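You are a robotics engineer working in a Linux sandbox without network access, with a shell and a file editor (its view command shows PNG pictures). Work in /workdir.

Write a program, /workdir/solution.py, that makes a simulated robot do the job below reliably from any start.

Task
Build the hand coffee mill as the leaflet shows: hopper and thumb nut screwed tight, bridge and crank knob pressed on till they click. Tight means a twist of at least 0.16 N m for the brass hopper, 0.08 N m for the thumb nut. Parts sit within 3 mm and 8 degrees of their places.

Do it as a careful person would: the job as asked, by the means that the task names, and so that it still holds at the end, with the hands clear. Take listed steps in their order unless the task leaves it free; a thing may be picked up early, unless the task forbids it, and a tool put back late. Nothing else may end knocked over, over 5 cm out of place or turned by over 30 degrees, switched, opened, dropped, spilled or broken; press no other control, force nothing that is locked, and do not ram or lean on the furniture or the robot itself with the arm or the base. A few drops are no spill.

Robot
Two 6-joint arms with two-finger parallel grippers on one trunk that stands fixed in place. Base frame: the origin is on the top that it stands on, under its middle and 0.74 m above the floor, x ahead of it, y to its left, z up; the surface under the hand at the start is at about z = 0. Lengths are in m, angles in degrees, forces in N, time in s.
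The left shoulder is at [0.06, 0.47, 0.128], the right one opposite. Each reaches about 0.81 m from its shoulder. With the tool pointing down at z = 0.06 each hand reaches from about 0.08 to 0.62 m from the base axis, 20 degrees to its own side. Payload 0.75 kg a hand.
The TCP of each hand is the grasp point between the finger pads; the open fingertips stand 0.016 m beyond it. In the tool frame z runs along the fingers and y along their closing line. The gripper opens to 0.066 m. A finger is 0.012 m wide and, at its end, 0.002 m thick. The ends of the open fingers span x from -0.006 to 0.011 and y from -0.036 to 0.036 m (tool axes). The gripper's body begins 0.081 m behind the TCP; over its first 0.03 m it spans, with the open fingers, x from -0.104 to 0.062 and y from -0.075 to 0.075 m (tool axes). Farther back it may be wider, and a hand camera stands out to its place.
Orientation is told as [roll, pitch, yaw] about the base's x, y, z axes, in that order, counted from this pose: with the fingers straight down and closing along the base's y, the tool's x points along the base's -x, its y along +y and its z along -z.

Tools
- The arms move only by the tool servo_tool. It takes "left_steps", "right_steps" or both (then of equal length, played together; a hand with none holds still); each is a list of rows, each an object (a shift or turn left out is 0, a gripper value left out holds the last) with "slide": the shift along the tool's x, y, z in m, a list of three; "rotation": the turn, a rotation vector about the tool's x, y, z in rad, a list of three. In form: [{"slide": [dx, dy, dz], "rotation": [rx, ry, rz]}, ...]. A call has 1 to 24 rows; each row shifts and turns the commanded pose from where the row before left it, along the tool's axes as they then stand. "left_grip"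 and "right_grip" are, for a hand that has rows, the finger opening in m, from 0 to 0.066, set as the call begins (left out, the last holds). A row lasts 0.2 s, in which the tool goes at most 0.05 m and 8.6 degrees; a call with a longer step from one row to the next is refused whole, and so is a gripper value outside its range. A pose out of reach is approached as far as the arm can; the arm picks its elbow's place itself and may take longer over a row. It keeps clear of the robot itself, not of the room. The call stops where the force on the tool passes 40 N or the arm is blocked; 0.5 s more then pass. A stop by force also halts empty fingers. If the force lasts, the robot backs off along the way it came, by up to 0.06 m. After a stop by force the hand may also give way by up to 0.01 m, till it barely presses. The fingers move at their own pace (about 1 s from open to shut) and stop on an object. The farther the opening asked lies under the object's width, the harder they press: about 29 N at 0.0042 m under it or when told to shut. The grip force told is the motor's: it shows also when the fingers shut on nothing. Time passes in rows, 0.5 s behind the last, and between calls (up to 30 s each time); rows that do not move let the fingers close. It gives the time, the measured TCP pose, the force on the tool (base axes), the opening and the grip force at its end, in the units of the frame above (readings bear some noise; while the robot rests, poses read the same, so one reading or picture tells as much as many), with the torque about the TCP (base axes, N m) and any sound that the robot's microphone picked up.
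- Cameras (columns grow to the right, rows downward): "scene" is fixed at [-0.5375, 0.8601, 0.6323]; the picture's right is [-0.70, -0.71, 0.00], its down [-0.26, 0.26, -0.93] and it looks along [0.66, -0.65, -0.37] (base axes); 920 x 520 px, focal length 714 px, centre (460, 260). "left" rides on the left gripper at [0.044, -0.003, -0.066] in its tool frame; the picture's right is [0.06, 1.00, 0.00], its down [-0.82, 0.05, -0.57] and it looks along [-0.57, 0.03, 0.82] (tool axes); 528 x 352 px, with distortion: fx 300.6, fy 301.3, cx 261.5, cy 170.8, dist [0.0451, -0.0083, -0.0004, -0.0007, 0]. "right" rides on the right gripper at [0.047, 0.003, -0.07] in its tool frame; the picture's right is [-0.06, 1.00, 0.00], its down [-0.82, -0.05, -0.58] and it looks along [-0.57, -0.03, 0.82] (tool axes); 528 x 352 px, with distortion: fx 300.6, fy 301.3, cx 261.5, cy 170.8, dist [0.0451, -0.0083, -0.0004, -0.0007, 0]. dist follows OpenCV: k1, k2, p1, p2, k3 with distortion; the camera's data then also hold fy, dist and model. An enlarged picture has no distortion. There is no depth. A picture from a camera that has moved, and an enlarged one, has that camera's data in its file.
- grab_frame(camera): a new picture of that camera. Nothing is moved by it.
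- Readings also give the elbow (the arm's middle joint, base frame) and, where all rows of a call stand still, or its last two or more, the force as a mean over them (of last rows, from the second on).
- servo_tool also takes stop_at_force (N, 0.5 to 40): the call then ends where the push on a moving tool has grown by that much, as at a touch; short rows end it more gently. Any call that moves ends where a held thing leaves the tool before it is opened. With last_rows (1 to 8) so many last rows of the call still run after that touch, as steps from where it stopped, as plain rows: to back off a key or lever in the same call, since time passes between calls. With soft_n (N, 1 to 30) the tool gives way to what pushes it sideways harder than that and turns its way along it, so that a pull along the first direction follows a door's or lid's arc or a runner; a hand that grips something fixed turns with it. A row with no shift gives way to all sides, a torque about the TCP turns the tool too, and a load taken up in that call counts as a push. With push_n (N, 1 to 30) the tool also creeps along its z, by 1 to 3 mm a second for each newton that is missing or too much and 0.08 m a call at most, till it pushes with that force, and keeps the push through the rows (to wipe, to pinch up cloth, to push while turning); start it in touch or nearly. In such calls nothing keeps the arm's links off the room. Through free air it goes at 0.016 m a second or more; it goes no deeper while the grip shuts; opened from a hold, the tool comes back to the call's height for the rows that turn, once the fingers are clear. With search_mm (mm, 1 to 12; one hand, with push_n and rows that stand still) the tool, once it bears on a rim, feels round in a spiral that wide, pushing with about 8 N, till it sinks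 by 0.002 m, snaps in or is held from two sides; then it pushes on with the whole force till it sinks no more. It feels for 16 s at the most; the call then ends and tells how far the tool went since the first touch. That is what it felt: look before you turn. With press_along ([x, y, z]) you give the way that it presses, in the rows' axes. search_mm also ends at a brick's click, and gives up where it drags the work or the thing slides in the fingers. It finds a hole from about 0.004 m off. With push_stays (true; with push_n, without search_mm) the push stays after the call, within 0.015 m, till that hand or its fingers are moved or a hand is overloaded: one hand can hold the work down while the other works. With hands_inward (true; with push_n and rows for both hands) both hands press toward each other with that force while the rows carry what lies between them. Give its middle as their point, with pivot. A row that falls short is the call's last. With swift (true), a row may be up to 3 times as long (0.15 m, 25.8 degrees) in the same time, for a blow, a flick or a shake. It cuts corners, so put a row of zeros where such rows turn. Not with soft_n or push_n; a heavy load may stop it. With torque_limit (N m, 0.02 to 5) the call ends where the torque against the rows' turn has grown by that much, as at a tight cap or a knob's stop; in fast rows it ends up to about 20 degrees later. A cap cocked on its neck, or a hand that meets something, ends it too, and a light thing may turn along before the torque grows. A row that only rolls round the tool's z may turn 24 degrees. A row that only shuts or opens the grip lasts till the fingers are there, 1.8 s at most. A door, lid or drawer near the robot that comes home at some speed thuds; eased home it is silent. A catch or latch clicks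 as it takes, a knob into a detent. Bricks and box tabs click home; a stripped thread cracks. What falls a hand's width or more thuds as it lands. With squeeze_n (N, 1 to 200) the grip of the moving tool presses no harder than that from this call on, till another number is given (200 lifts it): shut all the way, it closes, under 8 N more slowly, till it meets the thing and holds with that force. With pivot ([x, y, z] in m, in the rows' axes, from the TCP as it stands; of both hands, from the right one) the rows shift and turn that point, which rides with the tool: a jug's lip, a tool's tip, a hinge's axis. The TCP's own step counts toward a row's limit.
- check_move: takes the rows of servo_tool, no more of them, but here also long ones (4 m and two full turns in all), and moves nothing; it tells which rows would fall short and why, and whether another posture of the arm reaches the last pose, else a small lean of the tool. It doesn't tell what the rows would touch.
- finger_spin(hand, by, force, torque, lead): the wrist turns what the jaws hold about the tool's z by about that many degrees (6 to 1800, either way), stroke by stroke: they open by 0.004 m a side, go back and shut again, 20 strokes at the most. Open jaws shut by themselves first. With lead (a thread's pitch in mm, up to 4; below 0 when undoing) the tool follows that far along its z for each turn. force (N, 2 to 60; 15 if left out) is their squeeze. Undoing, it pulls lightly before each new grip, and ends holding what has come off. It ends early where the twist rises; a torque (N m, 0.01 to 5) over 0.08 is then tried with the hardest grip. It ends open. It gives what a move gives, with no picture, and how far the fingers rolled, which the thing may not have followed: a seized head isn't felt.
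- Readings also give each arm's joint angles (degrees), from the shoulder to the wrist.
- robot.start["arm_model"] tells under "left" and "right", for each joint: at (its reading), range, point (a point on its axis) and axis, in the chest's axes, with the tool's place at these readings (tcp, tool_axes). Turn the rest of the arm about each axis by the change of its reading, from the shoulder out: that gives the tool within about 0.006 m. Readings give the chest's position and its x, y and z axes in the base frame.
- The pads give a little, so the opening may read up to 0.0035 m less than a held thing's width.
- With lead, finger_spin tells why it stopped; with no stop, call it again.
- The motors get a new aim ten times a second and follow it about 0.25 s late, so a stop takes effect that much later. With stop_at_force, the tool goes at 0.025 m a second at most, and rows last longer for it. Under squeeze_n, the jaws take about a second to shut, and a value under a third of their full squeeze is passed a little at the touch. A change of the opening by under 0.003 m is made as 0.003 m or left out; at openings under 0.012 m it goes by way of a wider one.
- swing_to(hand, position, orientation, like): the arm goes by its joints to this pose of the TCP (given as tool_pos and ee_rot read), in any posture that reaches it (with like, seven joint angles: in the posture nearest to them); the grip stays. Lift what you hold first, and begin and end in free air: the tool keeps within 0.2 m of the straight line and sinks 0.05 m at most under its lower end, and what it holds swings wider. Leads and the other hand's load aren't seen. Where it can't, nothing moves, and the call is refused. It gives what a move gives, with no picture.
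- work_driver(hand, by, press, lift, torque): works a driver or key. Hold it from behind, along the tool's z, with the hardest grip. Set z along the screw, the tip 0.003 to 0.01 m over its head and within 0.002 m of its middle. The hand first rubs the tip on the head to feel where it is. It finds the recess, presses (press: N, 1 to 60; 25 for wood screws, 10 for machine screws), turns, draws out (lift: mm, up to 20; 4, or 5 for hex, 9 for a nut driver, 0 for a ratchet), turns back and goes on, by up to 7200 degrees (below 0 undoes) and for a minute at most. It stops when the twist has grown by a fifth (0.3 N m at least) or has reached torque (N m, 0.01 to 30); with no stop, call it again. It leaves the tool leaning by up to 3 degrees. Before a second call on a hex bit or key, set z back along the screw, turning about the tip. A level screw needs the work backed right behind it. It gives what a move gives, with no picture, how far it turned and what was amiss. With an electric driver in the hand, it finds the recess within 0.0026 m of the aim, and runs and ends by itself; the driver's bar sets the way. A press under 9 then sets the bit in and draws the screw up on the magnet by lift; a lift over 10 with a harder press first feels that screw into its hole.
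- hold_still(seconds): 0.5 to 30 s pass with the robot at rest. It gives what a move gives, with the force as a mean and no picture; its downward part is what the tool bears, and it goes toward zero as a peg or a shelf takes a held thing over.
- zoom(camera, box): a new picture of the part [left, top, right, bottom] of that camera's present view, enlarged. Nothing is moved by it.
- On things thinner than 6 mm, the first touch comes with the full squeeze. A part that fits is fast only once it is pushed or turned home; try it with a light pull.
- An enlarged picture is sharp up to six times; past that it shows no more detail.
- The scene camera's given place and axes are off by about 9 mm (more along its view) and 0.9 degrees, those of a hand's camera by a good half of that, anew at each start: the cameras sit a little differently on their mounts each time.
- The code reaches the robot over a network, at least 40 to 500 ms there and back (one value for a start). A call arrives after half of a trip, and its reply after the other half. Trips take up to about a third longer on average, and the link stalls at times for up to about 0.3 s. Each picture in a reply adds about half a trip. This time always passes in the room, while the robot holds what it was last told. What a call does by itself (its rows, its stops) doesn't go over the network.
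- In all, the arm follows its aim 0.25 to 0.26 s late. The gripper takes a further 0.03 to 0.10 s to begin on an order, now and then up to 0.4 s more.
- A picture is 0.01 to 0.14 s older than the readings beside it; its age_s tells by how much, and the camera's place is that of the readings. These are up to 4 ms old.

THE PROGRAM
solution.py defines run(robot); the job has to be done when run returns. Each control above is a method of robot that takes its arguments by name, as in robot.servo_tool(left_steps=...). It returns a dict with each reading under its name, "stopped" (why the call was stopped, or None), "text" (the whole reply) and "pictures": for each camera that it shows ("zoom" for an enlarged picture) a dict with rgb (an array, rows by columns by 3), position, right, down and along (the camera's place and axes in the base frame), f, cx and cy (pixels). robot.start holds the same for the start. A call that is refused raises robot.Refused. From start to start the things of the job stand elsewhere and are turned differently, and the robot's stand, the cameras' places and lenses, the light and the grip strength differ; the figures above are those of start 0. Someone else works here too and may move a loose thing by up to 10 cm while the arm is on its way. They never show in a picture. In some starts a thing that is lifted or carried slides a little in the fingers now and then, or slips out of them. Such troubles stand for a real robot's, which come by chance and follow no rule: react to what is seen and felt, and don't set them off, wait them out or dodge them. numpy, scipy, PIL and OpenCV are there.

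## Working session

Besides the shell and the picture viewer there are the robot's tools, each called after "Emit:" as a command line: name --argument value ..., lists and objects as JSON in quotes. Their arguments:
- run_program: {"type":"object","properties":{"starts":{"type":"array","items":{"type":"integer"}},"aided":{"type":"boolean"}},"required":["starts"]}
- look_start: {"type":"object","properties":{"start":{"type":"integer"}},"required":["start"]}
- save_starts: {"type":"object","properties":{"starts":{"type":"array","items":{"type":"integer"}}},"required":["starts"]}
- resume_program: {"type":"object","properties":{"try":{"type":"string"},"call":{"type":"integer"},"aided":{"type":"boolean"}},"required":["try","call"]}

Start 0 reads:
time: 0.0
left_tool_pos: [0.2998, 0.1881, 0.245]
left_ee_rot: [1.0, 0.8, -0.2]
left_ft_force: [0.6, 0.0, -0.6]
left_torque: [-0.08, 0.03, 0.0]
left_finger_gap: 0.0659
left_gripper_force: 0.0
left_joint angles: [49.6, 3.0, 0.0, 83.2, 0.0, 95.1, 49.4]
left_elbow: [0.109, 0.413, 0.424]
right_tool_pos: [0.3415, -0.0846, 0.2435]
right_ee_rot: [-1.0, 0.9, 0.5]
right_ft_force: [-0.3, 0.6, -0.4]
right_torque: [-0.01, -0.01, 0.01]
right_finger_gap: 0.0659
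right_gripper_force: 0.1
right_joint angles: [53.8, 27.6, 0.0, 47.6, 0.1, 106.2, 53.3]
right_elbow: [0.1731, -0.315, 0.3659]
chest position: [0.0001, -0.0002, 0.128]
chest axes: [[1.0, 0.0004, 0.0], [-0.0004, 1.0, 0.0], [0.0, 0.0, 1.0]]
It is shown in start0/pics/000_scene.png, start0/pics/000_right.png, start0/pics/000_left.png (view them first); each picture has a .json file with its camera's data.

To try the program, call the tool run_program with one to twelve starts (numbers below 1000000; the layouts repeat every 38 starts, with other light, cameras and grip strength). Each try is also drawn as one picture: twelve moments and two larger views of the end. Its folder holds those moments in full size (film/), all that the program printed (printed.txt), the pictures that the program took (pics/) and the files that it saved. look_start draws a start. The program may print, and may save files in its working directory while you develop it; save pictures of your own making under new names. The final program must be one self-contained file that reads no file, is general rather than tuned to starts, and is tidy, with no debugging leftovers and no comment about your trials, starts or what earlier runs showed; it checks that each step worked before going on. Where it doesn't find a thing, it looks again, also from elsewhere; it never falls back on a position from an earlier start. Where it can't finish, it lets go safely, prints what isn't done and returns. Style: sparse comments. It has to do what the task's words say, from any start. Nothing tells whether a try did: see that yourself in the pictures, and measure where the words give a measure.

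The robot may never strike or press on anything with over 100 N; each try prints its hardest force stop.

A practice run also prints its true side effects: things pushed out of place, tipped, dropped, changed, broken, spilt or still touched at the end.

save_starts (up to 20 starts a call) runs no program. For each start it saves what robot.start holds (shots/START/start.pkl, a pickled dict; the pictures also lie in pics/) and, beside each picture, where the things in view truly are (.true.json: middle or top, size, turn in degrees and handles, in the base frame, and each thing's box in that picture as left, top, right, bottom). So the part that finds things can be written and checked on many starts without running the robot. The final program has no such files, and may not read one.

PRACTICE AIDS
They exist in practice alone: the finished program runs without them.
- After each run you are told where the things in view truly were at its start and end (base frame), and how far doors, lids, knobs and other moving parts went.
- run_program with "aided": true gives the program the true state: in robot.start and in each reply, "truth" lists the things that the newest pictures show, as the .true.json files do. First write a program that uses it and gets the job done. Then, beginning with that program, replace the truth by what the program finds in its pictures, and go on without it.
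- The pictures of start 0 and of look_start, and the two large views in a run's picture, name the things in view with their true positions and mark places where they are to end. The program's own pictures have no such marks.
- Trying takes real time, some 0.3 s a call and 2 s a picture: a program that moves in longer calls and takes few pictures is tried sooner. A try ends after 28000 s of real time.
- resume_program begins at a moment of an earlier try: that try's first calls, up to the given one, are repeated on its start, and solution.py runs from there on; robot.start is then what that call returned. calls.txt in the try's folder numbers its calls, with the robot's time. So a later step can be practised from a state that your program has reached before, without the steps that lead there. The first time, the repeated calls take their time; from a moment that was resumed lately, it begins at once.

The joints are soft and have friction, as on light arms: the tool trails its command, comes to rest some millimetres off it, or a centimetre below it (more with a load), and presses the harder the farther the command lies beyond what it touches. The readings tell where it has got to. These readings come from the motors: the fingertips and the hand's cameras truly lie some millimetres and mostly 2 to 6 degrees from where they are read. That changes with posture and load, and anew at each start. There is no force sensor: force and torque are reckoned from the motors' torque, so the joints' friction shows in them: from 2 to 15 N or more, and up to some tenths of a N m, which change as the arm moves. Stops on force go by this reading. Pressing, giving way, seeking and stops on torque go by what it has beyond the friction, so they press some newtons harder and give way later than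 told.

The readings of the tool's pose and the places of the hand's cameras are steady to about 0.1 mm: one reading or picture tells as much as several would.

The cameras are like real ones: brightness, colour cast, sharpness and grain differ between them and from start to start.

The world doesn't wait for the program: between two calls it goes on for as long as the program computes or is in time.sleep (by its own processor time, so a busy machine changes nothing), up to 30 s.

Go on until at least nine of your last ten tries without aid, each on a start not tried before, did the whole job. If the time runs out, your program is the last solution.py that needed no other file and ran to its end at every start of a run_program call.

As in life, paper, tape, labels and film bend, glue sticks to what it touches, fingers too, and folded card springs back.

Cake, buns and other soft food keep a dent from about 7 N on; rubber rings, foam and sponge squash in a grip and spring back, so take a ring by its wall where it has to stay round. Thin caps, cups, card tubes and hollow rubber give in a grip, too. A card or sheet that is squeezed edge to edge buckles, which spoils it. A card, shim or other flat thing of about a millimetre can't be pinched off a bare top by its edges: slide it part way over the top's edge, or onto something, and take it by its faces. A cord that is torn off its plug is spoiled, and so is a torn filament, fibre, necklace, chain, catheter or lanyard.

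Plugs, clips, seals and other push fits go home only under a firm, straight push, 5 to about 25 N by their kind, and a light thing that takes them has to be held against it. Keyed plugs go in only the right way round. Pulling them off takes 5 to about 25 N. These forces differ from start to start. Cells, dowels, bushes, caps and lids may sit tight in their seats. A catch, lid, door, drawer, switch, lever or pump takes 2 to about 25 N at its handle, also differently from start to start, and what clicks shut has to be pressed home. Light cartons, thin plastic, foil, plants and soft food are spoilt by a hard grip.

```bash
cd /workdir; ls -laR . | head -50; cat start0/pics/*.json; nproc; free -g; python3 -V; pip list 2>/dev/null
```

```text
.:
total 16
drwxr-xr-x  4 agent agent 4096 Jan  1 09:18 .
drwxr-xr-x 22 root  root  4096 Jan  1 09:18 ..
drwxr-xr-x  2 agent agent 4096 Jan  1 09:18 pics
drwxr-xr-x  3 agent agent 4096 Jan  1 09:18 start0

./pics:
total 8
drwxr-xr-x 2 agent agent 4096 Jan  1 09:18 .
drwxr-xr-x 4 agent agent 4096 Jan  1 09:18 ..

./start0:
total 12
drwxr-xr-x 3 agent agent 4096 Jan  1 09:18 .
drwxr-xr-x 4 agent agent 4096 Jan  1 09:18 ..
drwxr-xr-x 2 agent agent 4096 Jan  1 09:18 pics

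./start0/pics:
total 1004
drwxr-xr-x 2 agent agent   4096 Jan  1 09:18 .
drwxr-xr-x 3 agent agent   4096 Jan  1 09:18 ..
-rw-r--r-- 1 agent agent    277 Jan  1  1970 000_left.json
-rw-r--r-- 1 agent agent 194912 Jan  1  1970 000_left.png
-rw-r--r-- 1 agent agent    281 Jan  1  1970 000_right.json
-rw-r--r-- 1 agent agent 272427 Jan  1  1970 000_right.png
-rw-r--r-- 1 agent agent    197 Jan  1  1970 000_scene.json
-rw-r--r-- 1 agent agent 534807 Jan  1  1970 000_scene.png
{"position": [0.2561, 0.1836, 0.311], "right": [-0.0572, 0.9982, 0.0168], "down": [0.8257, 0.0379, 0.5628], "along": [0.5611, 0.0461, -0.8265], "f": 300.6, "cx": 261.5, "cy": 170.8, "fy": 301.3, "dist": [0.0451, -0.0083, -0.0004, -0.0007, 0], "model": "radial", "age_s": 0.023}{"position": [0.2948, -0.0812, 0.3145], "right": [0.0495, 0.9986, -0.0189], "down": [0.8264, -0.0303, 0.5623], "along": [0.5609, -0.0435, -0.8267], "f": 300.6, "cx": 261.5, "cy": 170.8, "fy": 301.3, "dist": [0.0451, -0.0083, -0.0004, -0.0007, 0], "model": "radial", "age_s": 0.036}{"position": [-0.5375, 0.8601, 0.6323], "right": [-0.7, -0.7142, 0.0], "down": [-0.2647, 0.2594, -0.9288], "along": [0.6633, -0.6501, -0.3706], "f": 714.3, "cx": 460.0, "cy": 260.0, "age_s": 0.065}2
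               total        used        free      shared  buff/cache   available
Mem:               3           0           3           0           0           3
Swap:              0           0           0
Python 3.13.15
```

View /workdir/start0/pics/000_scene.png

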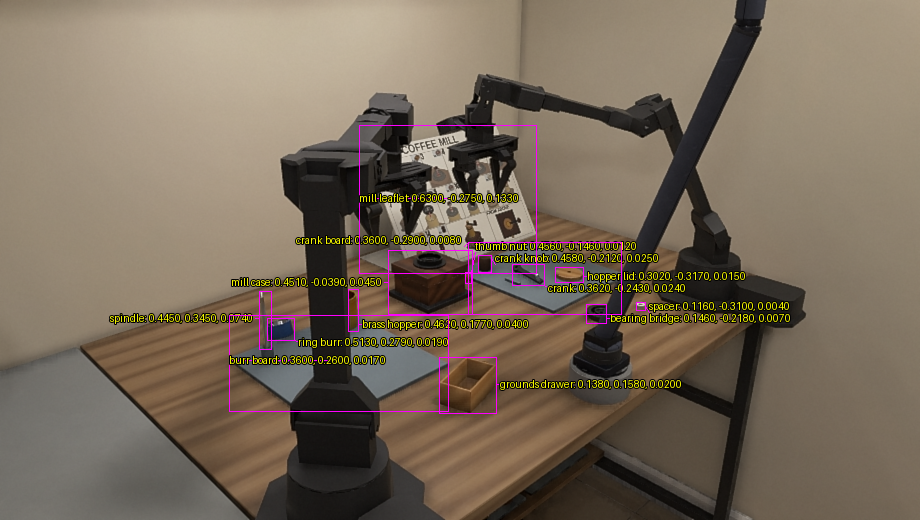

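View /workdir/start0/pics/000_right.png

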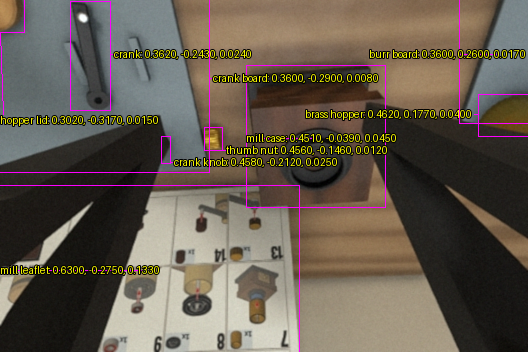

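View /workdir/start0/pics/000_left.png

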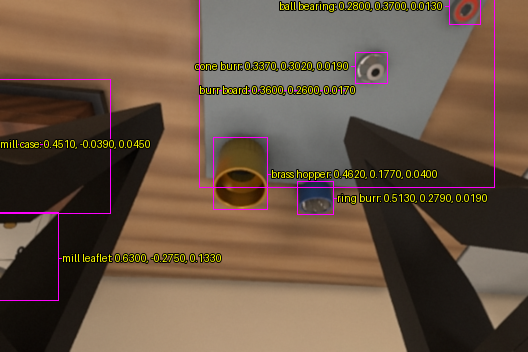

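Emit:
save_starts --starts '[0,1,2,3,4,5,6,7,8,9,10,11,12,13,14,15,16,17,18,19]'

```text
shots/0: start.pkl, pics/000_scene.true.json, pics/000_right.true.json, pics/000_left.true.json
shots/1: start.pkl, pics/000_scene.true.json, pics/000_right.true.json, pics/000_left.true.json
shots/2: start.pkl, pics/000_scene.true.json, pics/000_right.true.json, pics/000_left.true.json
shots/3: start.pkl, pics/000_scene.true.json, pics/000_right.true.json, pics/000_left.true.json
shots/4: start.pkl, pics/000_scene.true.json, pics/000_right.true.json, pics/000_left.true.json
shots/5: start.pkl, pics/000_scene.true.json, pics/000_right.true.json, pics/000_left.true.json
shots/6: start.pkl, pics/000_scene.true.json, pics/000_right.true.json, pics/000_left.true.json
shots/7: start.pkl, pics/000_scene.true.json, pics/000_right.true.json, pics/000_left.true.json
shots/8: start.pkl, pics/000_scene.true.json, pics/000_right.true.json, pics/000_left.true.json
shots/9: start.pkl, pics/000_scene.true.json, pics/000_right.true.json, pics/000_left.true.json
shots/10: start.pkl, pics/000_scene.true.json, pics/000_right.true.json, pics/000_left.true.json
shots/11: start.pkl, pics/000_scene.true.json, pics/000_right.true.json, pics/000_left.true.json
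shots/12: start.pkl, pics/000_scene.true.json, pics/000_right.true.json, pics/000_left.true.json
shots/13: start.pkl, pics/000_scene.true.json, pics/000_right.true.json, pics/000_left.true.json
shots/14: start.pkl, pics/000_scene.true.json, pics/000_right.true.json, pics/000_left.true.json
shots/15: start.pkl, pics/000_scene.true.json, pics/000_right.true.json, pics/000_left.true.json
shots/16: start.pkl, pics/000_scene.true.json, pics/000_right.true.json, pics/000_left.true.json
shots/17: start.pkl, pics/000_scene.true.json, pics/000_right.true.json, pics/000_left.true.json
shots/18: start.pkl, pics/000_scene.true.json, pics/000_right.true.json, pics/000_left.true.json
shots/19: start.pkl, pics/000_scene.true.json, pics/000_right.true.json, pics/000_left.true.json
```

Emit:
look_start --start 1

```text
time: 0.0
left_tool_pos: [0.3467, 0.065, 0.2433]
left_ee_rot: [1.1, 0.8, -0.3]
left_ft_force: [1.2, 0.0, -0.2]
left_torque: [0.0, 0.01, -0.06]
left_finger_gap: 0.066
left_gripper_force: 0.1
left_joint angles: [54.7, 34.2, 0.0, 36.2, 0.0, 110.9, 54.4]
left_elbow: [0.1859, 0.2919, 0.342]
right_tool_pos: [0.3061, -0.1765, 0.2449]
right_ee_rot: [-0.8, 0.7, 0.3]
right_ft_force: [0.2, -0.7, -0.3]
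right_torque: [-0.01, 0.01, 0.0]
right_finger_gap: 0.066
right_gripper_force: 0.0
right_joint angles: [50.0, 5.4, 0.0, 80.0, 0.1, 95.6, 49.6]
right_elbow: [0.1161, -0.403, 0.4209]
chest position: [0.0, -0.0001, 0.128]
chest axes: [[1.0, 0.0, 0.0], [0.0, 1.0, 0.0], [0.0, 0.0, 1.0]]
pictures: runs/002_start1/pics/000_scene.png, runs/002_start1/pics/000_right.png, runs/002_start1/pics/000_left.png
```

View /workdir/runs/002_start1/pics/000_scene.png

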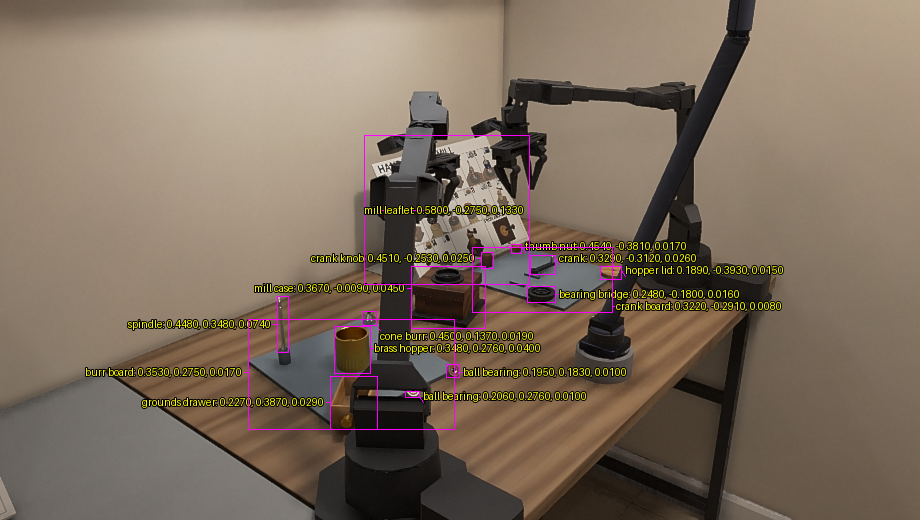

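Emit:
save_starts --starts '[20,21,22,23,24,25,26,27,28,29,30,31,32,33,34,35,36,37]'

```text
shots/20: start.pkl, pics/000_scene.true.json, pics/000_right.true.json, pics/000_left.true.json
shots/21: start.pkl, pics/000_scene.true.json, pics/000_right.true.json, pics/000_left.true.json
shots/22: start.pkl, pics/000_scene.true.json, pics/000_right.true.json, pics/000_left.true.json
shots/23: start.pkl, pics/000_scene.true.json, pics/000_right.true.json, pics/000_left.true.json
shots/24: start.pkl, pics/000_scene.true.json, pics/000_right.true.json, pics/000_left.true.json
shots/25: start.pkl, pics/000_scene.true.json, pics/000_right.true.json, pics/000_left.true.json
shots/26: start.pkl, pics/000_scene.true.json, pics/000_right.true.json, pics/000_left.true.json
shots/27: start.pkl, pics/000_scene.true.json, pics/000_right.true.json, pics/000_left.true.json
shots/28: start.pkl, pics/000_scene.true.json, pics/000_right.true.json, pics/000_left.true.json
shots/29: start.pkl, pics/000_scene.true.json, pics/000_right.true.json, pics/000_left.true.json
shots/30: start.pkl, pics/000_scene.true.json, pics/000_right.true.json, pics/000_left.true.json
shots/31: start.pkl, pics/000_scene.true.json, pics/000_right.true.json, pics/000_left.true.json
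shots/32: start.pkl, pics/000_scene.true.json, pics/000_right.true.json, pics/000_left.true.json
shots/33: start.pkl, pics/000_scene.true.json, pics/000_right.true.json, pics/000_left.true.json
shots/34: start.pkl, pics/000_scene.true.json, pics/000_right.true.json, pics/000_left.true.json
shots/35: start.pkl, pics/000_scene.true.json, pics/000_right.true.json, pics/000_left.true.json
shots/36: start.pkl, pics/000_scene.true.json, pics/000_right.true.json, pics/000_left.true.json
shots/37: start.pkl, pics/000_scene.true.json, pics/000_right.true.json, pics/000_left.true.json
```

```bash
cd /workdir; cat > tab.py <<'E'
import json,collections,sys
rows=collections.defaultdict(list)
for s in range(38):
    d=json.load(open(f'shots/{s}/pics/000_scene.true.json'))
    seen={}
    for c in ['scene','left','right']:
        for t in json.load(open(f'shots/{s}/pics/000_{c}.true.json'))['things']:
            seen[(t['name'],tuple(t['centre']))]=t
    for t in seen.values():
        rows[t['name']].append((s,t))
for n,l in rows.items():
    if len(sys.argv)>1 and n not in sys.argv[1:]: continue
    print(n,len(l))
    print('; '.join(f"{s}:{t['centre'][0]*1000:.0f},{t['centre'][1]*1000:.0f},{t['centre'][2]*1000:.0f} y{t['yaw']:.0f} t{t['tilt']}" for s,t in l))
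    print(collections.Counter(tuple(t['size']) for s,t in l), set(k for s,t in l for k in t))
E
python3 tab.py
```

```text
mill case 38
0:451,-39,45 y0 t0; 1:367,-9,45 y19 t0; 2:337,-27,45 y-166 t0; 3:350,-29,45 y-99 t0; 4:320,-18,45 y4 t0; 5:315,17,45 y-172 t0; 6:384,-1,45 y-82 t0; 7:416,-17,45 y96 t0; 8:440,-1,45 y-180 t0; 9:331,-3,45 y-42 t0; 10:374,-44,45 y-3 t0; 11:420,-25,45 y-67 t0; 12:316,-14,45 y120 t0; 13:302,-18,45 y-5 t0; 14:332,-9,45 y43 t0; 15:279,-40,45 y124 t0; 16:413,1,45 y-80 t0; 17:434,-60,45 y-68 t0; 18:362,-11,45 y-168 t0; 19:441,-68,45 y-1 t0; 20:401,-13,45 y-140 t0; 21:424,-13,45 y76 t0; 22:350,-6,45 y-146 t0; 23:425,-18,45 y-96 t0; 24:423,15,45 y-49 t0; 25:336,-12,45 y118 t0; 26:385,-58,45 y77 t0; 27:338,8,45 y158 t0; 28:338,-1,45 y163 t0; 29:334,-15,45 y-62 t0; 30:375,3,45 y96 t0; 31:333,-35,45 y-168 t0; 32:352,-16,45 y164 t0; 33:299,-36,45 y-95 t0; 34:292,-40,45 y58 t0; 35:368,-8,45 y3 t0; 36:389,-41,45 y-164 t0; 37:412,-33,45 y113 t0
Counter({(0.124, 0.124, 0.09): 38}) {'box', 'size', 'tilt', 'foot_top_z', 'name', 'yaw', 'centre'}
grounds drawer 38
0:138,158,20 y17 t0; 1:227,387,29 y-144 t0; 2:287,380,29 y-54 t0; 3:276,325,29 y-161 t0; 4:278,340,29 y55 t0; 5:234,354,29 y-12 t0; 6:217,331,28 y28 t9; 7:213,367,28 y161 t11; 8:263,136,27 y-109 t11; 9:231,337,29 y10 t0; 10:152,195,27 y99 t7; 11:302,384,29 y17 t0; 12:302,203,29 y154 t0; 13:282,328,29 y-134 t0; 14:245,271,29 y-90 t0; 15:134,160,24 y-123 t6; 16:271,392,29 y-170 t0; 17:221,376,29 y-102 t0; 18:304,399,27 y91 t15; 19:299,387,29 y-170 t0; 20:218,147,27 y-41 t9; 21:181,138,25 y-36 t6; 22:260,397,29 y128 t0; 23:236,317,29 y97 t0; 24:290,302,29 y-94 t0; 25:194,280,25 y84 t5; 26:228,363,29 y62 t0; 27:261,258,29 y37 t0; 28:246,329,29 y-122 t0; 29:277,364,26 y-164 t9; 30:204,346,29 y-130 t0; 31:194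,302,25 y140 t5; 32:100,228,20 y174 t0; 33:264,381,26 y-105 t9; 34:95,116,20 y25 t0; 35:218,369,29 y-97 t0; 36:213,371,27 y-149 t9; 37:246,263,29 y86 t0
Counter({(0.056, 0.109, 0.04): 38}) {'size', 'tilt', 'foot_top_z', 'name', 'yaw', 'centre'}
ball bearing 74
0:280,370,13 y20 t0; 1:195,183,10 y-125 t51; 1:206,276,10 y-82 t40; 2:109,156,4 y152 t0; 2:165,167,4 y108 t0; 3:301,172,13 y-142 t0; 3:211,240,10 y-74 t46; 4:168,145,4 y115 t0; 4:265,211,13 y85 t0; 5:191,250,4 y157 t0; 5:268,125,10 y17 t43; 6:274,177,13 y150 t0; 6:141,121,4 y-152 t0; 7:133,129,4 y12 t0; 7:175,146,4 y98 t0; 8:249,352,13 y-39 t0; 8:159,208,4 y-150 t0; 9:298,245,13 y38 t0; 9:153,280,4 y-60 t0; 10:178,279,13 y-170 t0; 10:206,402,4 y8 t0; 11:146,163,4 y82 t0; 11:279,143,13 y106 t0; 12:177,140,4 y45 t0; 12:264,321,13 y-169 t0; 13:52,130,4 y167 t0; 13:109,127,4 y-165 t0; 14:173,213,4 y102 t0; 14:225,183,13 y-171 t0; 15:213,282,13 y156 t0; 15:253,154,13 y-168 t0; 16:252,217,13 y99 t0; 16:247,119,4 y93 t0; 17:132,231,4 y-141 t0; 17:212,143,9 y-153 t32; 18:296,260,13 y-88 t0; 18:211,300,9 y-46 t35; 19:264,186,13 y-166 t0; 19:271,256,13 y80 t0; 20:133,276,4 y-166 t0; 20:208,400,4 y99 t0; 21:303,271,13 y97 t0; 21:213,363,9 y-66 t34; 22:266,314,13 y10 t0; 22:225,153,10 y30 t46; 23:208,160,4 y120 t0; 23:253,205,13 y-177 t0; 24:280,151,13 y-64 t0; 24:147,121,4 y65 t0; 25:238,212,13 y-29 t0; 25:305,249,13 y-13 t0; 26:65,188,4 y57 t0; 26:140,153,4 y-103 t0; 27:179,159,4 y-118 t0; 27:284,168,13 y-105 t0; 28:169,192,4 y-96 t0; 28:268,244,13 y135 t0; 29:295,239,13 y96 t0; 30:218,235,13 y69 t0; 30:141,256,4 y-42 t0; 31:192,198,4 y179 t0; 31:243,127,10 y65 t47; 32:230,173,13 y29 t0; 32:221,126,13 y96 t0; 33:260,133,10 y179 t90; 33:148,249,4 y5 t0; 34:12,154,4 y-151 t0; 34:252,130,13 y39 t0; 35:205,274,13 y-75 t0; 35:135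,149,4 y124 t0; 36:210,244,13 y-110 t0; 36:87,120,4 y161 t0; 37:257,320,13 y1 t0; 37:179,149,4 y176 t0
Counter({(0.022, 0.021, 0.008): 74}) {'size', 'tilt', 'foot_top_z', 'name', 'yaw', 'centre'}
spindle 35
0:445,345,74 y-90 t0; 1:448,348,74 y-98 t0; 2:445,345,74 y-90 t0; 3:431,348,74 y-84 t0; 4:453,363,74 y-88 t0; 5:445,345,74 y-90 t0; 6:450,341,74 y-91 t0; 7:445,345,74 y-90 t0; 8:467,343,74 y-95 t0; 9:445,345,74 y-90 t0; 10:393,336,74 y-90 t0; 11:506,301,74 y-103 t0; 12:484,350,74 y-99 t0; 13:447,377,74 y-75 t0; 14:445,348,74 y-90 t0; 15:381,328,74 y-80 t0; 16:439,381,74 y-85 t0; 17:445,345,74 y-90 t0; 18:442,348,74 y-88 t0; 19:441,392,74 y-76 t0; 20:467,350,74 y-93 t0; 21:445,345,74 y-90 t0; 22:408,377,74 y-89 t0; 24:445,345,74 y-90 t0; 26:446,363,74 y-90 t0; 27:460,377,74 y-91 t0; 29:446,302,74 y-89 t0; 30:426,333,74 y-87 t0; 31:454,356,74 y-86 t0; 32:401,323,74 y-90 t0; 33:505,325,74 y-98 t0; 34:405,319,74 y-90 t0; 35:420,383,74 y-95 t0; 36:430,301,74 y-92 t0; 37:453,365,74 y-95 t0
Counter({(0.014, 0.014, 0.129): 35}) {'size', 'tilt', 'foot_top_z', 'name', 'yaw', 'centre'}
cone burr 36
0:337,302,19 y-173 t0; 1:450,137,19 y-33 t0; 2:372,266,19 y-52 t0; 3:358,332,19 y-109 t0; 4:451,290,19 y-103 t0; 5:332,343,19 y-173 t0; 6:512,174,16 y-109 t30; 7:320,132,19 y44 t0; 8:506,228,19 y103 t0; 9:431,140,19 y-87 t0; 10:385,295,19 y-30 t0; 11:428,259,19 y-141 t0; 12:389,232,19 y55 t0; 13:387,159,19 y13 t0; 14:479,391,19 y158 t0; 15:433,169,19 y154 t0; 16:506,349,16 y93 t31; 17:513,217,15 y101 t22; 18:386,255,19 y153 t0; 19:359,268,19 y-76 t0; 20:432,310,19 y87 t0; 21:329,145,19 y170 t0; 22:415,154,16 y32 t33; 23:408,339,19 y-89 t0; 24:531,263,10 y38 t0; 25:369,266,19 y77 t0; 26:319,349,19 y73 t0; 27:325,387,19 y163 t0; 29:395,271,19 y-92 t0; 30:363,370,19 y179 t0; 31:391,274,19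 y-112 t0; 32:441,327,19 y3 t0; 33:459,308,19 y-150 t0; 34:370,184,19 y-100 t0; 35:449,297,19 y128 t0; 36:383,307,19 y65 t0
Counter({(0.028, 0.027, 0.02): 36}) {'size', 'tilt', 'foot_top_z', 'name', 'yaw', 'centre'}
ring burr 37
0:513,279,19 y57 t17; 1:321,191,22 y-98 t0; 2:469,120,19 y-144 t19; 3:430,281,22 y-179 t0; 4:339,196,22 y-68 t0; 5:481,268,22 y-146 t0; 6:337,374,22 y-159 t0; 7:451,164,22 y-170 t0; 8:506,124,19 y-176 t16; 9:390,368,22 y33 t0; 10:283,362,22 y86 t0; 11:359,129,22 y-78 t0; 12:470,124,19 y-117 t18; 13:463,173,22 y-24 t0; 14:496,234,22 y116 t0; 15:276,288,22 y118 t0; 16:360,345,22 y-177 t0; 17:365,117,19 y-138 t16; 18:514,230,19 y-97 t17; 20:506,286,22 y-136 t0; 21:511,118,18 y-26 t14; 22:343,169,22 y-160 t0; 23:369,402,19 y-58 t17; 24:364,397,20 y-42 t22; 25:509,116,20 y-111 t20; 26:334,159,22 y161 t0; 27:456,188,22 y60 t0; 28:361,287,22 y-119 t0; 29:499,283,22 y-58 t0; 30:329,135,22 y-113 t0; 31:340,206,22 y-31 t0; 32:263,295,22 y-172 t0; 33:477,123,22 y-158 t0; 34:357,120,22 y3 t0; 35:370,313,22 y-109 t0; 36:402,203,22 y-104 t0; 37:397,142,19 y-115 t17
Counter({(0.046, 0.046, 0.026): 37}) {'box', 'size', 'tilt', 'foot_top_z', 'name', 'yaw', 'centre'}
hopper lid 37
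0:302,-317,15 y101 t0; 1:189,-393,15 y115 t0; 2:111,-322,6 y-52 t0; 3:154,-288,6 y8 t0; 4:219,-268,12 y34 t13; 5:229,-394,14 y110 t17; 6:209,-302,12 y39 t13; 7:122,-221,6 y-88 t0; 8:305,-403,15 y13 t0; 9:227,-301,15 y18 t0; 10:33,-241,6 y-131 t0; 11:89,-237,6 y52 t0; 12:108,-274,6 y155 t0; 13:124,-149,6 y94 t0; 14:270,-262,15 y105 t0; 15:9,-186,6 y-160 t0; 16:220,-345,15 y14 t0; 17:306,-320,15 y-27 t0; 18:117,-302,6 y168 t0; 19:247,-274,15 y-135 t0; 20:136,-210,6 y13 t0; 21:270,-261,15 y-151 t0; 23:265,-269,15 y-11 t0; 24:92,-319,6 y112 t0; 25:296,-354,15 y-123 t0; 26:297,-259,15 y146 t0; 27:134,-292,6 y17 t0; 28:224,-247,14 y98 t17; 29:91,-326,6 y-79 t0; 30:103,-307,6 y-77 t0; 31:81,-247,6 y-168 t0; 32:53,-257,6 y-35 t0; 33:275,-321,15 y-28 t0; 34:214,-203,15 y1 t0; 35:32,-314,6 y-65 t0; 36:218,-334,15 y-62 t0; 37:139,-301,6 y-171 t0
Counter({(0.06, 0.06, 0.011): 37}) {'box', 'size', 'tilt', 'foot_top_z', 'name', 'yaw', 'centre'}
spacer 37
0:116,-310,4 y-56 t0; 2:197,-321,4 y99 t0; 3:283,-235,13 y-110 t0; 4:127,-334,4 y39 t0; 5:264,-206,13 y-164 t0; 6:299,-268,13 y93 t0; 7:245,-394,13 y-112 t0; 8:175,-365,4 y119 t0; 9:210,-374,4 y92 t0; 10:254,-259,13 y-123 t0; 11:182,-198,4 y-94 t0; 12:250,-288,13 y116 t0; 13:69,-219,4 y73 t0; 14:81,-300,4 y-41 t0; 15:246,-402,13 y86 t0; 16:291,-235,13 y-28 t0; 17:141,-234,4 y-123 t0; 18:238,-248,13 y65 t0; 19:247,-344,13 y-143 t0; 20:306,-239,13 y-2 t0; 21:264,-414,13 y96 t0; 22:247,-231,13 y101 t0; 23:166,-214,4 y108 t0; 24:174,-332,4 y-14 t0; 25:242,-263,13 y134 t0; 26:154,-292,4 y-33 t0; 27:213,-434,9 y-47 t90; 28:170,-167,4 y-41 t0; 29:294,-282,13 y-73 t0; 30:180,-322,4 y22 t0; 31:283,-293,13 y-84 t0; 32:236,-375,13 y-52 t0; 33:212,-382,8 y-64 t37; 34:211,-279,13 y23 t0; 35:90,-158,4 y101 t0; 36:299,-191,13 y-59 t0; 37:161,-189,4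 y-133 t0
Counter({(0.018, 0.017, 0.008): 37}) {'box', 'size', 'tilt', 'foot_top_z', 'name', 'yaw', 'centre'}
crank 38
0:362,-243,24 y169 t29; 1:329,-312,26 y-90 t4; 2:326,-339,22 y-69 t0; 3:368,-392,22 y60 t0; 4:379,-302,26 y-63 t5; 5:388,-408,22 y70 t0; 6:408,-271,27 y143 t6; 7:401,-234,26 y74 t5; 8:384,-179,24 y-138 t10; 9:330,-368,22 y118 t0; 10:290,-386,22 y145 t0; 11:393,-249,27 y-80 t22; 12:441,-193,22 y113 t0; 13:328,-429,21 y88 t9; 14:336,-197,22 y2 t0; 15:296,-281,26 y19 t11; 16:324,-215,27 y-30 t7; 17:430,-265,22 y-96 t0; 18:335,-306,22 y48 t0; 19:461,-262,22 y-133 t0; 20:392,-158,8 y-1 t90; 21:410,-415,22 y-169 t0; 22:469,-389,22 y70 t0; 23:483,-207,22 y-89 t0; 24:313,-163,22 y-8 t0; 25:372,-269,22 y-169 t0; 26:365,-229,29 y-90 t0; 27:400,-388,22 y85 t0; 28:394,-293,22 y50 t0; 29:470,-315,22 y-148 t0; 30:397,-175,24 y-110 t10; 31:376,-220,28 y-145 t11; 32:404,-263,22 y-21 t0; 33:428,-425,22 y-96 t0; 34:314,-378,22 y-97 t0; 35:371,-140,19 y132 t9; 36:403,-426,22 y-177 t0; 37:454,-351,22 y26 t0
Counter({(0.095, 0.021, 0.026): 38}) {'box', 'size', 'tilt', 'foot_top_z', 'name', 'yaw', 'centre'}
brass hopper 38
0:462,177,40 y-147 t0; 1:348,276,40 y-9 t0; 2:493,231,40 y-153 t0; 3:489,139,37 y27 t14; 4:460,138,38 y-47 t17; 5:512,377,36 y-8 t11; 6:337,264,40 y-171 t0; 7:510,396,36 y59 t10; 8:423,204,40 y-69 t0; 9:489,262,40 y172 t0; 10:378,110,38 y79 t17; 11:500,137,40 y-177 t0; 12:474,286,40 y57 t0; 13:504,326,40 y-7 t0; 14:403,252,40 y-73 t0; 15:334,141,40 y43 t0; 16:498,240,40 y34 t0; 17:503,134,36 y43 t11; 18:431,118,37 y-110 t14; 19:493,190,40 y170 t0; 20:482,187,40 y40 t0; 21:476,232,40 y-94 t0; 22:364,285,40 y-138 t0; 23:515,349,37 y29 t14; 24:413,266,40 y2 t0; 25:370,142,40 y-138 t0; 26:518,222,37 y134 t13; 27:422,313,40 y-6 t0; 28:411,163,40 y-2 t0; 29:489,145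,40 y-31 t0; 30:498,163,39 y-136 t17; 31:487,270,40 y53 t0; 32:357,132,40 y173 t0; 33:435,232,40 y86 t0; 34:435,175,40 y174 t0; 35:384,157,38 y-143 t14; 36:495,189,38 y-5 t14; 37:504,195,38 y62 t16
Counter({(0.06, 0.06, 0.062): 38}) {'box', 'size', 'tilt', 'foot_top_z', 'name', 'yaw', 'centre'}
bearing bridge 38
0:146,-218,7 y-60 t0; 1:248,-180,16 y6 t0; 2:201,-212,8 y-78 t3; 3:224,-164,16 y19 t0; 4:183,-158,7 y70 t0; 5:154,-230,7 y69 t0; 6:284,-191,16 y-77 t0; 7:298,-276,16 y140 t0; 8:134,-203,7 y166 t0; 9:249,-163,16 y-55 t0; 10:154,-190,12 y127 t13; 11:296,-413,16 y155 t0; 12:299,-195,16 y-45 t0; 13:300,-182,16 y-73 t0; 14:159,-158,7 y100 t0; 15:225,-205,16 y-90 t0; 16:211,-207,14 y-83 t18; 17:289,-200,14 y-175 t16; 18:273,-154,15 y109 t20; 19:190,-377,7 y56 t0; 20:179,-334,7 y-164 t0; 21:169,-157,7 y164 t0; 22:158,-219,7 y-123 t0; 23:55,-304,7 y-168 t0; 24:146,-157,7 y-30 t0; 25:90,-208,7 y-35 t0; 26:119,-152,7 y-43 t0; 27:245,-156,14 y89 t15; 28:265,-382,16 y57 t0; 29:216,-296,14 y-33 t16; 30:128,-190,7 y-61 t0; 31:263,-185,16 y-65 t0; 32:234,-262,16 y-64 t0; 33:226,-200,14 y162 t17; 34:112,-272,7 y-53 t0; 35:249,-189,16 y99 t0; 36:230,-222,16 y62 t0; 37:256,-200,16 y57 t0
Counter({(0.06, 0.06, 0.014): 38}) {'box', 'size', 'tilt', 'foot_top_z', 'name', 'yaw', 'centre'}
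thumb nut 38
0:456,-146,12 y2 t90; 1:454,-381,17 y-169 t0; 2:503,-265,17 y-167 t0; 3:475,-375,17 y5 t0; 4:456,-181,17 y41 t0; 5:414,-288,17 y-129 t0; 6:517,-246,12 y89 t90; 7:387,-332,17 y18 t0; 8:439,-398,17 y124 t0; 9:404,-212,17 y28 t0; 10:431,-240,17 y147 t0; 11:362,-168,17 y-19 t0; 12:427,-358,17 y59 t0; 13:379,-314,17 y122 t0; 14:363,-305,17 y18 t0; 15:383,-277,17 y-19 t0; 16:367,-396,17 y140 t0; 17:378,-376,17 y-104 t0; 18:489,-182,17 y7 t0; 19:324,-180,17 y-36 t0; 20:448,-402,17 y158 t0; 21:471,-338,17 y19 t0; 22:323,-198,17 y-118 t0; 23:370,-382,17 y-45 t0; 24:508,-308,13 y55 t41; 25:460,-327,17 y62 t0; 26:462,-268,17 y-145 t0; 27:326,-360,17 y-128 t0; 28:475,-352,17 y-118 t0; 29:436,-383,17 y41 t0; 30:491,-299,17 y156 t0; 31:340,-300,17 y-126 t0; 32:257,-168,17 y132 t0; 33:329,-412,17 y-120 t0; 34:398,-437,12 y13 t90; 35:301,-323,17 y0 t0; 36:310,-251,17 y50 t0; 37:338,-194,17 y-178 t0
Counter({(0.024, 0.024, 0.015): 38}) {'box', 'size', 'tilt', 'foot_top_z', 'name', 'yaw', 'centre'}
crank knob 38
0:458,-212,25 y-98 t0; 1:451,-253,25 y90 t0; 2:417,-148,16 y-120 t0; 3:412,-246,25 y167 t0; 4:357,-168,25 y-50 t0; 5:466,-449,14 y-6 t90; 6:333,-376,25 y89 t0; 7:321,-424,25 y-140 t0; 8:411,-263,25 y-106 t0; 9:412,-136,14 y-172 t90; 10:405,-379,25 y77 t0; 11:414,-327,25 y-177 t0; 12:355,-299,25 y165 t0; 13:499,-186,25 y-61 t0; 14:420,-382,25 y144 t0; 15:441,-390,25 y-38 t0; 16:460,-245,25 y67 t0; 17:494,-368,25 y-42 t0; 18:321,-410,25 y-5 t0; 19:483,-358,25 y16 t0; 20:453,-327,25 y92 t0; 21:387,-210,25 y-158 t0; 22:432,-173,25 y-128 t0; 23:431,-393,25 y-53 t0; 24:391,-319,25 y24 t0; 25:403,-332,25 y176 t0; 26:383,-394,25 y157 t0; 27:324,-229,25 y128 t0; 28:357,-377,25 y71 t0; 29:471,-214,25 y-75 t0; 30:499,-248,25 y-153 t0; 31:379,-384,25 y-54 t0; 32:375,-138,14 y-2 t90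; 33:492,-276,25 y-114 t0; 34:375,-168,25 y102 t0; 35:305,-284,25 y91 t0; 36:467,-232,25 y13 t0; 37:335,-402,25 y171 t0
Counter({(0.028, 0.028, 0.032): 38}) {'box', 'size', 'tilt', 'foot_top_z', 'name', 'yaw', 'centre'}
burr board 36
0:360,260,17 y-90 t0; 1:353,275,17 y-98 t0; 2:360,260,17 y-90 t0; 3:354,255,17 y-84 t0; 4:372,275,17 y-88 t0; 5:360,260,17 y-90 t0; 6:364,257,17 y-91 t0; 7:360,260,17 y-90 t0; 8:374,266,17 y-95 t0; 9:360,260,17 y-90 t0; 10:308,251,17 y-90 t0; 11:404,237,17 y-103 t0; 12:386,280,17 y-99 t0; 13:387,272,17 y-75 t0; 14:359,263,17 y-90 t0; 15:313,229,17 y-80 t0; 16:362,289,17 y-85 t0; 18:359,261,17 y-88 t0; 19:379,289,17 y-76 t0; 20:378,269,17 y-93 t0; 21:360,260,17 y-90 t0; 22:325,290,17 y-89 t0; 23:360,260,17 y-90 t0; 24:360,260,17 y-90 t0; 25:375,245,17 y-88 t0; 26:361,278,17 y-90 t0; 27:374,292,17 y-91 t0; 28:360,260,17 y-90 t0; 29:362,216,17 y-89 t0; 30:345,244,17 y-87 t0; 31:375,265,17 y-86 t0; 32:315,238,17 y-90 t0; 33:409,253,17 y-98 t0; 35:328,305,17 y-95 t0; 36:342,219,17 y-92 t0; 37:361,288,17 y-95 t0
Counter({(0.26, 0.28, 0.034): 36}) {'box', 'size', 'tilt', 'foot_top_z', 'name', 'yaw', 'centre'}
crank board 38
0:360,-290,8 y-90 t0; 1:322,-291,8 y-89 t0; 2:369,-313,8 y-89 t0; 3:362,-266,8 y-91 t0; 4:370,-293,8 y-89 t0; 5:373,-287,8 y-91 t0; 6:360,-290,8 y-90 t0; 7:366,-295,8 y-89 t0; 8:370,-299,8 y-88 t0; 9:360,-290,8 y-90 t0; 10:310,-286,8 y-90 t0; 11:360,-290,8 y-90 t0; 12:365,-273,8 y-90 t0; 13:360,-290,8 y-90 t0; 14:371,-256,8 y-87 t0; 15:310,-290,8 y-90 t0; 16:352,-321,8 y-93 t0; 17:362,-338,8 y-90 t0; 18:366,-283,8 y-87 t0; 19:372,-298,8 y-88 t0; 20:365,-314,8 y-90 t0; 21:336,-306,8 y-98 t0; 22:360,-290,8 y-90 t0; 23:352,-315,8 y-89 t0; 24:360,-290,8 y-90 t0; 25:367,-332,8 y-95 t0; 26:360,-290,8 y-90 t0; 27:361,-300,8 y-92 t0; 28:366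,-285,8 y-92 t0; 29:365,-283,8 y-90 t0; 30:368,-296,8 y-91 t0; 31:362,-299,8 y-89 t0; 32:310,-290,8 y-90 t0; 33:366,-297,8 y-94 t0; 34:305,-297,8 y-85 t0; 35:315,-290,8 y-89 t0; 36:357,-313,8 y-90 t0; 37:366,-292,8 y-89 t0
Counter({(0.26, 0.28, 0.016): 38}) {'box', 'size', 'tilt', 'foot_top_z', 'name', 'yaw', 'centre'}
mill leaflet 11
0:630,-275,133 y-90 t0; 1:580,-275,133 y-90 t0; 17:630,-275,133 y-90 t0; 19:630,-275,133 y-90 t0; 22:623,-258,133 y-91 t0; 23:614,-240,133 y-92 t0; 25:630,-275,133 y-90 t0; 28:628,-338,133 y-90 t0; 29:630,-275,133 y-90 t0; 34:573,-309,133 y-89 t0; 37:626,-304,133 y-91 t0
Counter({(0.42, 0.193, 0.265): 11}) {'box', 'size', 'tilt', 'foot_top_z', 'name', 'yaw', 'centre'}
```

```bash
cd /workdir; cat > solution.py <<'E'
import numpy as np, cv2
from scipy.spatial.transform import Rotation as Rot
R0=np.diag([-1.,1.,-1.])
def rot_of(rpy): return Rot.from_euler('xyz',rpy,degrees=True).as_matrix()@R0
def save(n,p): cv2.imwrite(n+'.png',p['rgb'][:,:,::-1])
def run(robot):
    st=robot.start
    print(dir(robot))
    r=robot.zoom(camera='scene',box=[360,110,560,280]); save('z0',r['pictures']['zoom']); print(r['text']); print({k:v for k,v in r['pictures']['zoom'].items() if k!='rgb'})
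    r=robot.swing_to(hand='left',position=[0.35,0.55,0.25],orientation=[0,0,0]); print(r['text'])
    r=robot.swing_to(hand='right',position=[0.25,-0.6,0.25],orientation=[0,0,0]); print(r['text'])
    r=robot.grab_frame(camera='scene'); print(r.keys()); save('s1',r['pictures']['scene'])
    r=robot.zoom(camera='scene',box=[360,110,560,280]); save('z1',r['pictures']['zoom'])
    r=robot.zoom(camera='scene',box=[380,230,500,330]); save('z2',r['pictures']['zoom'])
    r=robot.swing_to(hand='right',position=[0.36,-0.275,0.25],orientation=[0,-35,0]); print(r['text'])
    r=robot.grab_frame(camera='right'); save('r1',r['pictures']['right'])
    for i,b in enumerate([[0,0,528,352],[100,0,270,120],[250,0,420,120],[100,100,270,220],[250,100,420,220],[100,200,270,320],[250,200,420,320]]):
        r=robot.zoom(camera='right',box=b); save(f'rz{i}',r['pictures']['zoom']);print({k:(v if k!='rgb' else v.shape) for k,v in r['pictures']['zoom'].items()})
E
```

```text
(no output)
```

Emit:
run_program --starts '[0]'

```text
start 0: the program ran to its end; ended at 14 s after 15 calls; force stops 1, the hardest at 47 N; side effects: none; picture: runs/004_start0/film.png
truly, at the start (base frame, m): mill case middle [0.451, -0.039, 0.045], turned 0.0 degrees; grounds drawer middle [0.138, 0.158, 0.02], turned 17.0 degrees; ball bearing middle [0.28, 0.37, 0.013], turned 20.0 degrees; spindle middle [0.445, 0.345, 0.074], turned -90.0 degrees; cone burr middle [0.337, 0.302, 0.019], turned -173.0 degrees; ring burr middle [0.513, 0.279, 0.019], turned 57.0 degrees; hopper lid middle [0.302, -0.317, 0.015], turned 101.0 degrees; spacer middle [0.116, -0.31, 0.004], turned -56.0 degrees; crank middle [0.362, -0.243, 0.024], turned 169.0 degrees; brass hopper middle [0.462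, 0.177, 0.04], turned -147.0 degrees; bearing bridge middle [0.146, -0.218, 0.007], turned -60.0 degrees; thumb nut middle [0.456, -0.146, 0.012], turned 2.0 degrees; crank knob middle [0.458, -0.212, 0.025], turned -98.0 degrees; burr board middle [0.36, 0.26, 0.017], turned -90.0 degrees; crank board middle [0.36, -0.29, 0.008], turned -90.0 degrees; mill leaflet middle [0.63, -0.275, 0.133], turned -90.0 degrees
truly, at the end (base frame, m): mill case middle [0.451, -0.039, 0.045], turned 0.0 degrees; grounds drawer middle [0.138, 0.158, 0.02], turned 17.0 degrees; ball bearing middle [0.28, 0.37, 0.013], turned 20.0 degrees; spindle middle [0.445, 0.345, 0.074], turned -90.0 degrees; cone burr middle [0.337, 0.302, 0.019], turned -173.0 degrees; ring burr middle [0.513, 0.279, 0.019], turned 57.0 degrees; hopper lid middle [0.302, -0.317, 0.015], turned 101.0 degrees; spacer middle [0.116, -0.31, 0.004], turned -56.0 degrees; crank middle [0.362, -0.243, 0.024], turned 169.0 degrees; brass hopper middle [0.462, 0.177, 0.04], turned -147.0 degrees; bearing bridge middle [0.146, -0.218, 0.007], turned -60.0 degrees; thumb nut middle [0.456, -0.146, 0.012], turned 2.0 degrees; crank knob middle [0.458, -0.212, 0.025], turned -98.0 degrees; crank board middle [0.36, -0.29, 0.008], turned -90.0 degrees; mill leaflet middle [0.63, -0.275, 0.133], turned -90.0 degrees; burr board middle [0.36, 0.26, 0.017], turned -90.0 degrees
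ool_pos: [0.3519, 0.5492, 0.2441]
left_ee_rot: [-0.1, 1.0, 0.0]
left_ft_force: [1.1, 1.1, 1.5]
left_torque: [-0.01, 0.08, -0.02]
left_finger_gap: 0.0659
left_gripper_force: 0.2
left_joint angles: [-15.1, -10.1, 0.0, 98.2, -0.2, 92.9, -15.2]
left_elbow: [0.0661, 0.4722, 0.434]
right_tool_pos: [0.3588, -0.2764, 0.2468]
right_ee_rot: [-0.6, -34.6, 0.3]
right_ft_force: [0.9, -1.0, 4.4]
right_torque: [-0.12, 0.16, 0.0]
right_finger_gap: 0.0659
right_gripper_force: 0.0
right_joint angles: [46.4, -16.8, 0.0, 110.9, -27.6, 63.7, 53.7]
right_elbow: [0.0392, -0.4922, 0.4321]
chest position: [0.0001, -0.0002, 0.128]
chest axes: [[1.0, 0.0, 0.0], [0.0, 1.0, 0.0], [0.0, 0.0, 1.0]]
stops so far: 1, the hardest at 47 N
{'position': array([ 0.2803, -0.2735,  0.2778]), 'right': array([0.0493, 0.9985, 0.0235]), 'down': array([ 0.3481, -0.0392,  0.9367]), 'along': array([ 0.9362, -0.0379, -0.3495]), 'f': 307.5, 'cx': 261.1, 'cy': 171.7, 'age_s': 0.032, 'rgb': (354, 528, 3)}
{'position': array([ 0.2803, -0.2735,  0.2777]), 'right': array([0.0492, 0.9985, 0.0233]), 'down': array([ 0.3482, -0.039 ,  0.9366]), 'along': array([ 0.9361, -0.038 , -0.3496]), 'f': 901.2, 'cx': 489.8, 'cy': 503.7, 'age_s': 0.038, 'rgb': (354, 528, 3)}
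{'position': array([ 0.2802, -0.2735,  0.2776]), 'right': array([0.0492, 0.9985, 0.0232]), 'down': array([ 0.3484, -0.0389,  0.9366]), 'along': array([ 0.9361, -0.038 , -0.3497]), 'f': 902.4, 'cx': 46.0, 'cy': 504.3, 'age_s': 0.048, 'rgb': (354, 528, 3)}
{'position': array([ 0.2802, -0.2734,  0.2776]), 'right': array([0.0492, 0.9985, 0.023 ]), 'down': array([ 0.3485, -0.0388,  0.9366]), 'along': array([ 0.9361, -0.038 , -0.3498]), 'f': 891.4, 'cx': 487.7, 'cy': 208.7, 'age_s': 0.035, 'rgb': (354, 528, 3)}
{'position': array([ 0.2802, -0.2734,  0.2775]), 'right': array([0.0492, 0.9985, 0.0229]), 'down': array([ 0.3486, -0.0386,  0.9365]), 'along': array([ 0.936 , -0.038 , -0.3499]), 'f': 891.4, 'cx': 48.4, 'cy': 208.7, 'age_s': 0.038, 'rgb': (354, 528, 3)}
{'position': array([ 0.2802, -0.2734,  0.2774]), 'right': array([0.0491, 0.9985, 0.0228]), 'down': array([ 0.3486, -0.0385,  0.9365]), 'along': array([ 0.936, -0.038, -0.35 ]), 'f': 897.5, 'cx': 489.1, 'cy': -86.1, 'age_s': 0.028, 'rgb': (354, 528, 3)}
{'position': array([ 0.2802, -0.2734,  0.2774]), 'right': array([0.0491, 0.9985, 0.0227]), 'down': array([ 0.3487, -0.0384,  0.9365]), 'along': array([ 0.936 , -0.038 , -0.3501]), 'f': 898.1, 'cx': 46.8, 'cy': -86.2, 'age_s': 0.034, 'rgb': (354, 528, 3)}
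```

```bash
cd /workdir/runs/004_start0; ls -R . | head -70; cat calls.txt; grep -n -i -B2 -A3 "stop" printed.txt | head -60; head -3 printed.txt
```

```text
.:
calls.txt
film
film.png
pics
printed.txt
r1.png
rz0.png
rz1.png
rz2.png
rz3.png
rz4.png
rz5.png
rz6.png
s1.png
solution.py
z0.png
z1.png
z2.png

./film:
00_0s.png
01_0s.png
02_6s.png
03_6s.png
04_6s.png
05_6s.png
06_6s.png
07_11s.png
08_11s.png
09_11s.png
10_14s.png
11_14s.png

./pics:
000_left.json
000_left.png
000_right.json
000_right.png
000_scene.json
000_scene.png
001_zoom.json
001_zoom.png
005_scene.json
005_scene.png
006_zoom.json
006_zoom.png
007_zoom.json
007_zoom.png
009_right.json
009_right.png
010_zoom.json
010_zoom.png
011_zoom.json
011_zoom.png
012_zoom.json
012_zoom.png
014_zoom.json
014_zoom.png
015_zoom.json
015_zoom.png
016_zoom.json
016_zoom.png
017_zoom.json
017_zoom.png
1 0.2 s zoom
2 2.7 s swing_to
3 5.7 s swing_to
4 6.0 s grab_frame
5 6.5 s zoom
6 7.0 s zoom
7 9.6 s swing_to
8 9.9 s grab_frame
9 10.4 s zoom
10 10.8 s zoom
11 11.3 s zoom
12 11.9 s zoom
13 12.3 s zoom
14 12.8 s zoom
15 13.3 s zoom
40-chest position: [0.0001, -0.0002, 0.128]
41-chest axes: [[1.0, -0.0001, 0.0], [0.0001, 1.0, 0.0], [0.0, 0.0, 1.0]]
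42:stops so far: 1, the hardest at 47 N
43:stopped (right hand): the force on the tool passed its limit at 47 N (the readings are from after the stop); the commanded pose is now the measured one
44:dict_keys(['stopped', 'text', 'taken', 'pictures'])
45-time: 9.6
46-left_tool_pos: [0.3519, 0.5492, 0.2441]
47-left_ee_rot: [-0.1, 1.0, 0.0]
--
62-chest position: [0.0001, -0.0002, 0.128]
63-chest axes: [[1.0, 0.0, 0.0], [0.0, 1.0, 0.0], [0.0, 0.0, 1.0]]
64:stops so far: 1, the hardest at 47 N
65-{'position': array([ 0.2803, -0.2735,  0.2778]), 'right': array([0.0493, 0.9985, 0.0235]), 'down': array([ 0.3481, -0.0392,  0.9367]), 'along': array([ 0.9362, -0.0379, -0.3495]), 'f': 307.5, 'cx': 261.1, 'cy': 171.7, 'age_s': 0.032, 'rgb': (354, 528, 3)}
66-{'position': array([ 0.2803, -0.2735,  0.2777]), 'right': array([0.0492, 0.9985, 0.0233]), 'down': array([ 0.3482, -0.039 ,  0.9366]), 'along': array([ 0.9361, -0.038 , -0.3496]), 'f': 901.2, 'cx': 489.8, 'cy': 503.7, 'age_s': 0.038, 'rgb': (354, 528, 3)}
67-{'position': array([ 0.2802, -0.2735,  0.2776]), 'right': array([0.0492, 0.9985, 0.0232]), 'down': array([ 0.3484, -0.0389,  0.9366]), 'along': array([ 0.9361, -0.038 , -0.3497]), 'f': 902.4, 'cx': 46.0, 'cy': 504.3, 'age_s': 0.048, 'rgb': (354, 528, 3)}
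['Refused', '__class__', '__copy__', '__deepcopy__', '__delattr__', '__dict__', '__dir__', '__doc__', '__eq__', '__firstlineno__', '__format__', '__ge__', '__getattr__', '__getattribute__', '__getstate__', '__gt__', '__hash__', '__init__', '__init_subclass__', '__le__', '__lt__', '__module__', '__ne__', '__new__', '__reduce__', '__reduce_ex__', '__repr__', '__setattr__', '__sizeof__', '__static_attributes__', '__str__', '__subclasshook__', '__weakref__', '_answer', '_n', 'start']
3.06 times; it has an f, cx and cy of its own
{'position': array([-0.5375,  0.8601,  0.6323]), 'right': array([-0.7   , -0.7142,  0.    ]), 'down': array([-0.2647,  0.2594, -0.9288]), 'along': array([ 0.6633, -0.6501, -0.3706]), 'f': 2185.1, 'cx': 460.0, 'cy': 458.8, 'age_s': 0.075}
```

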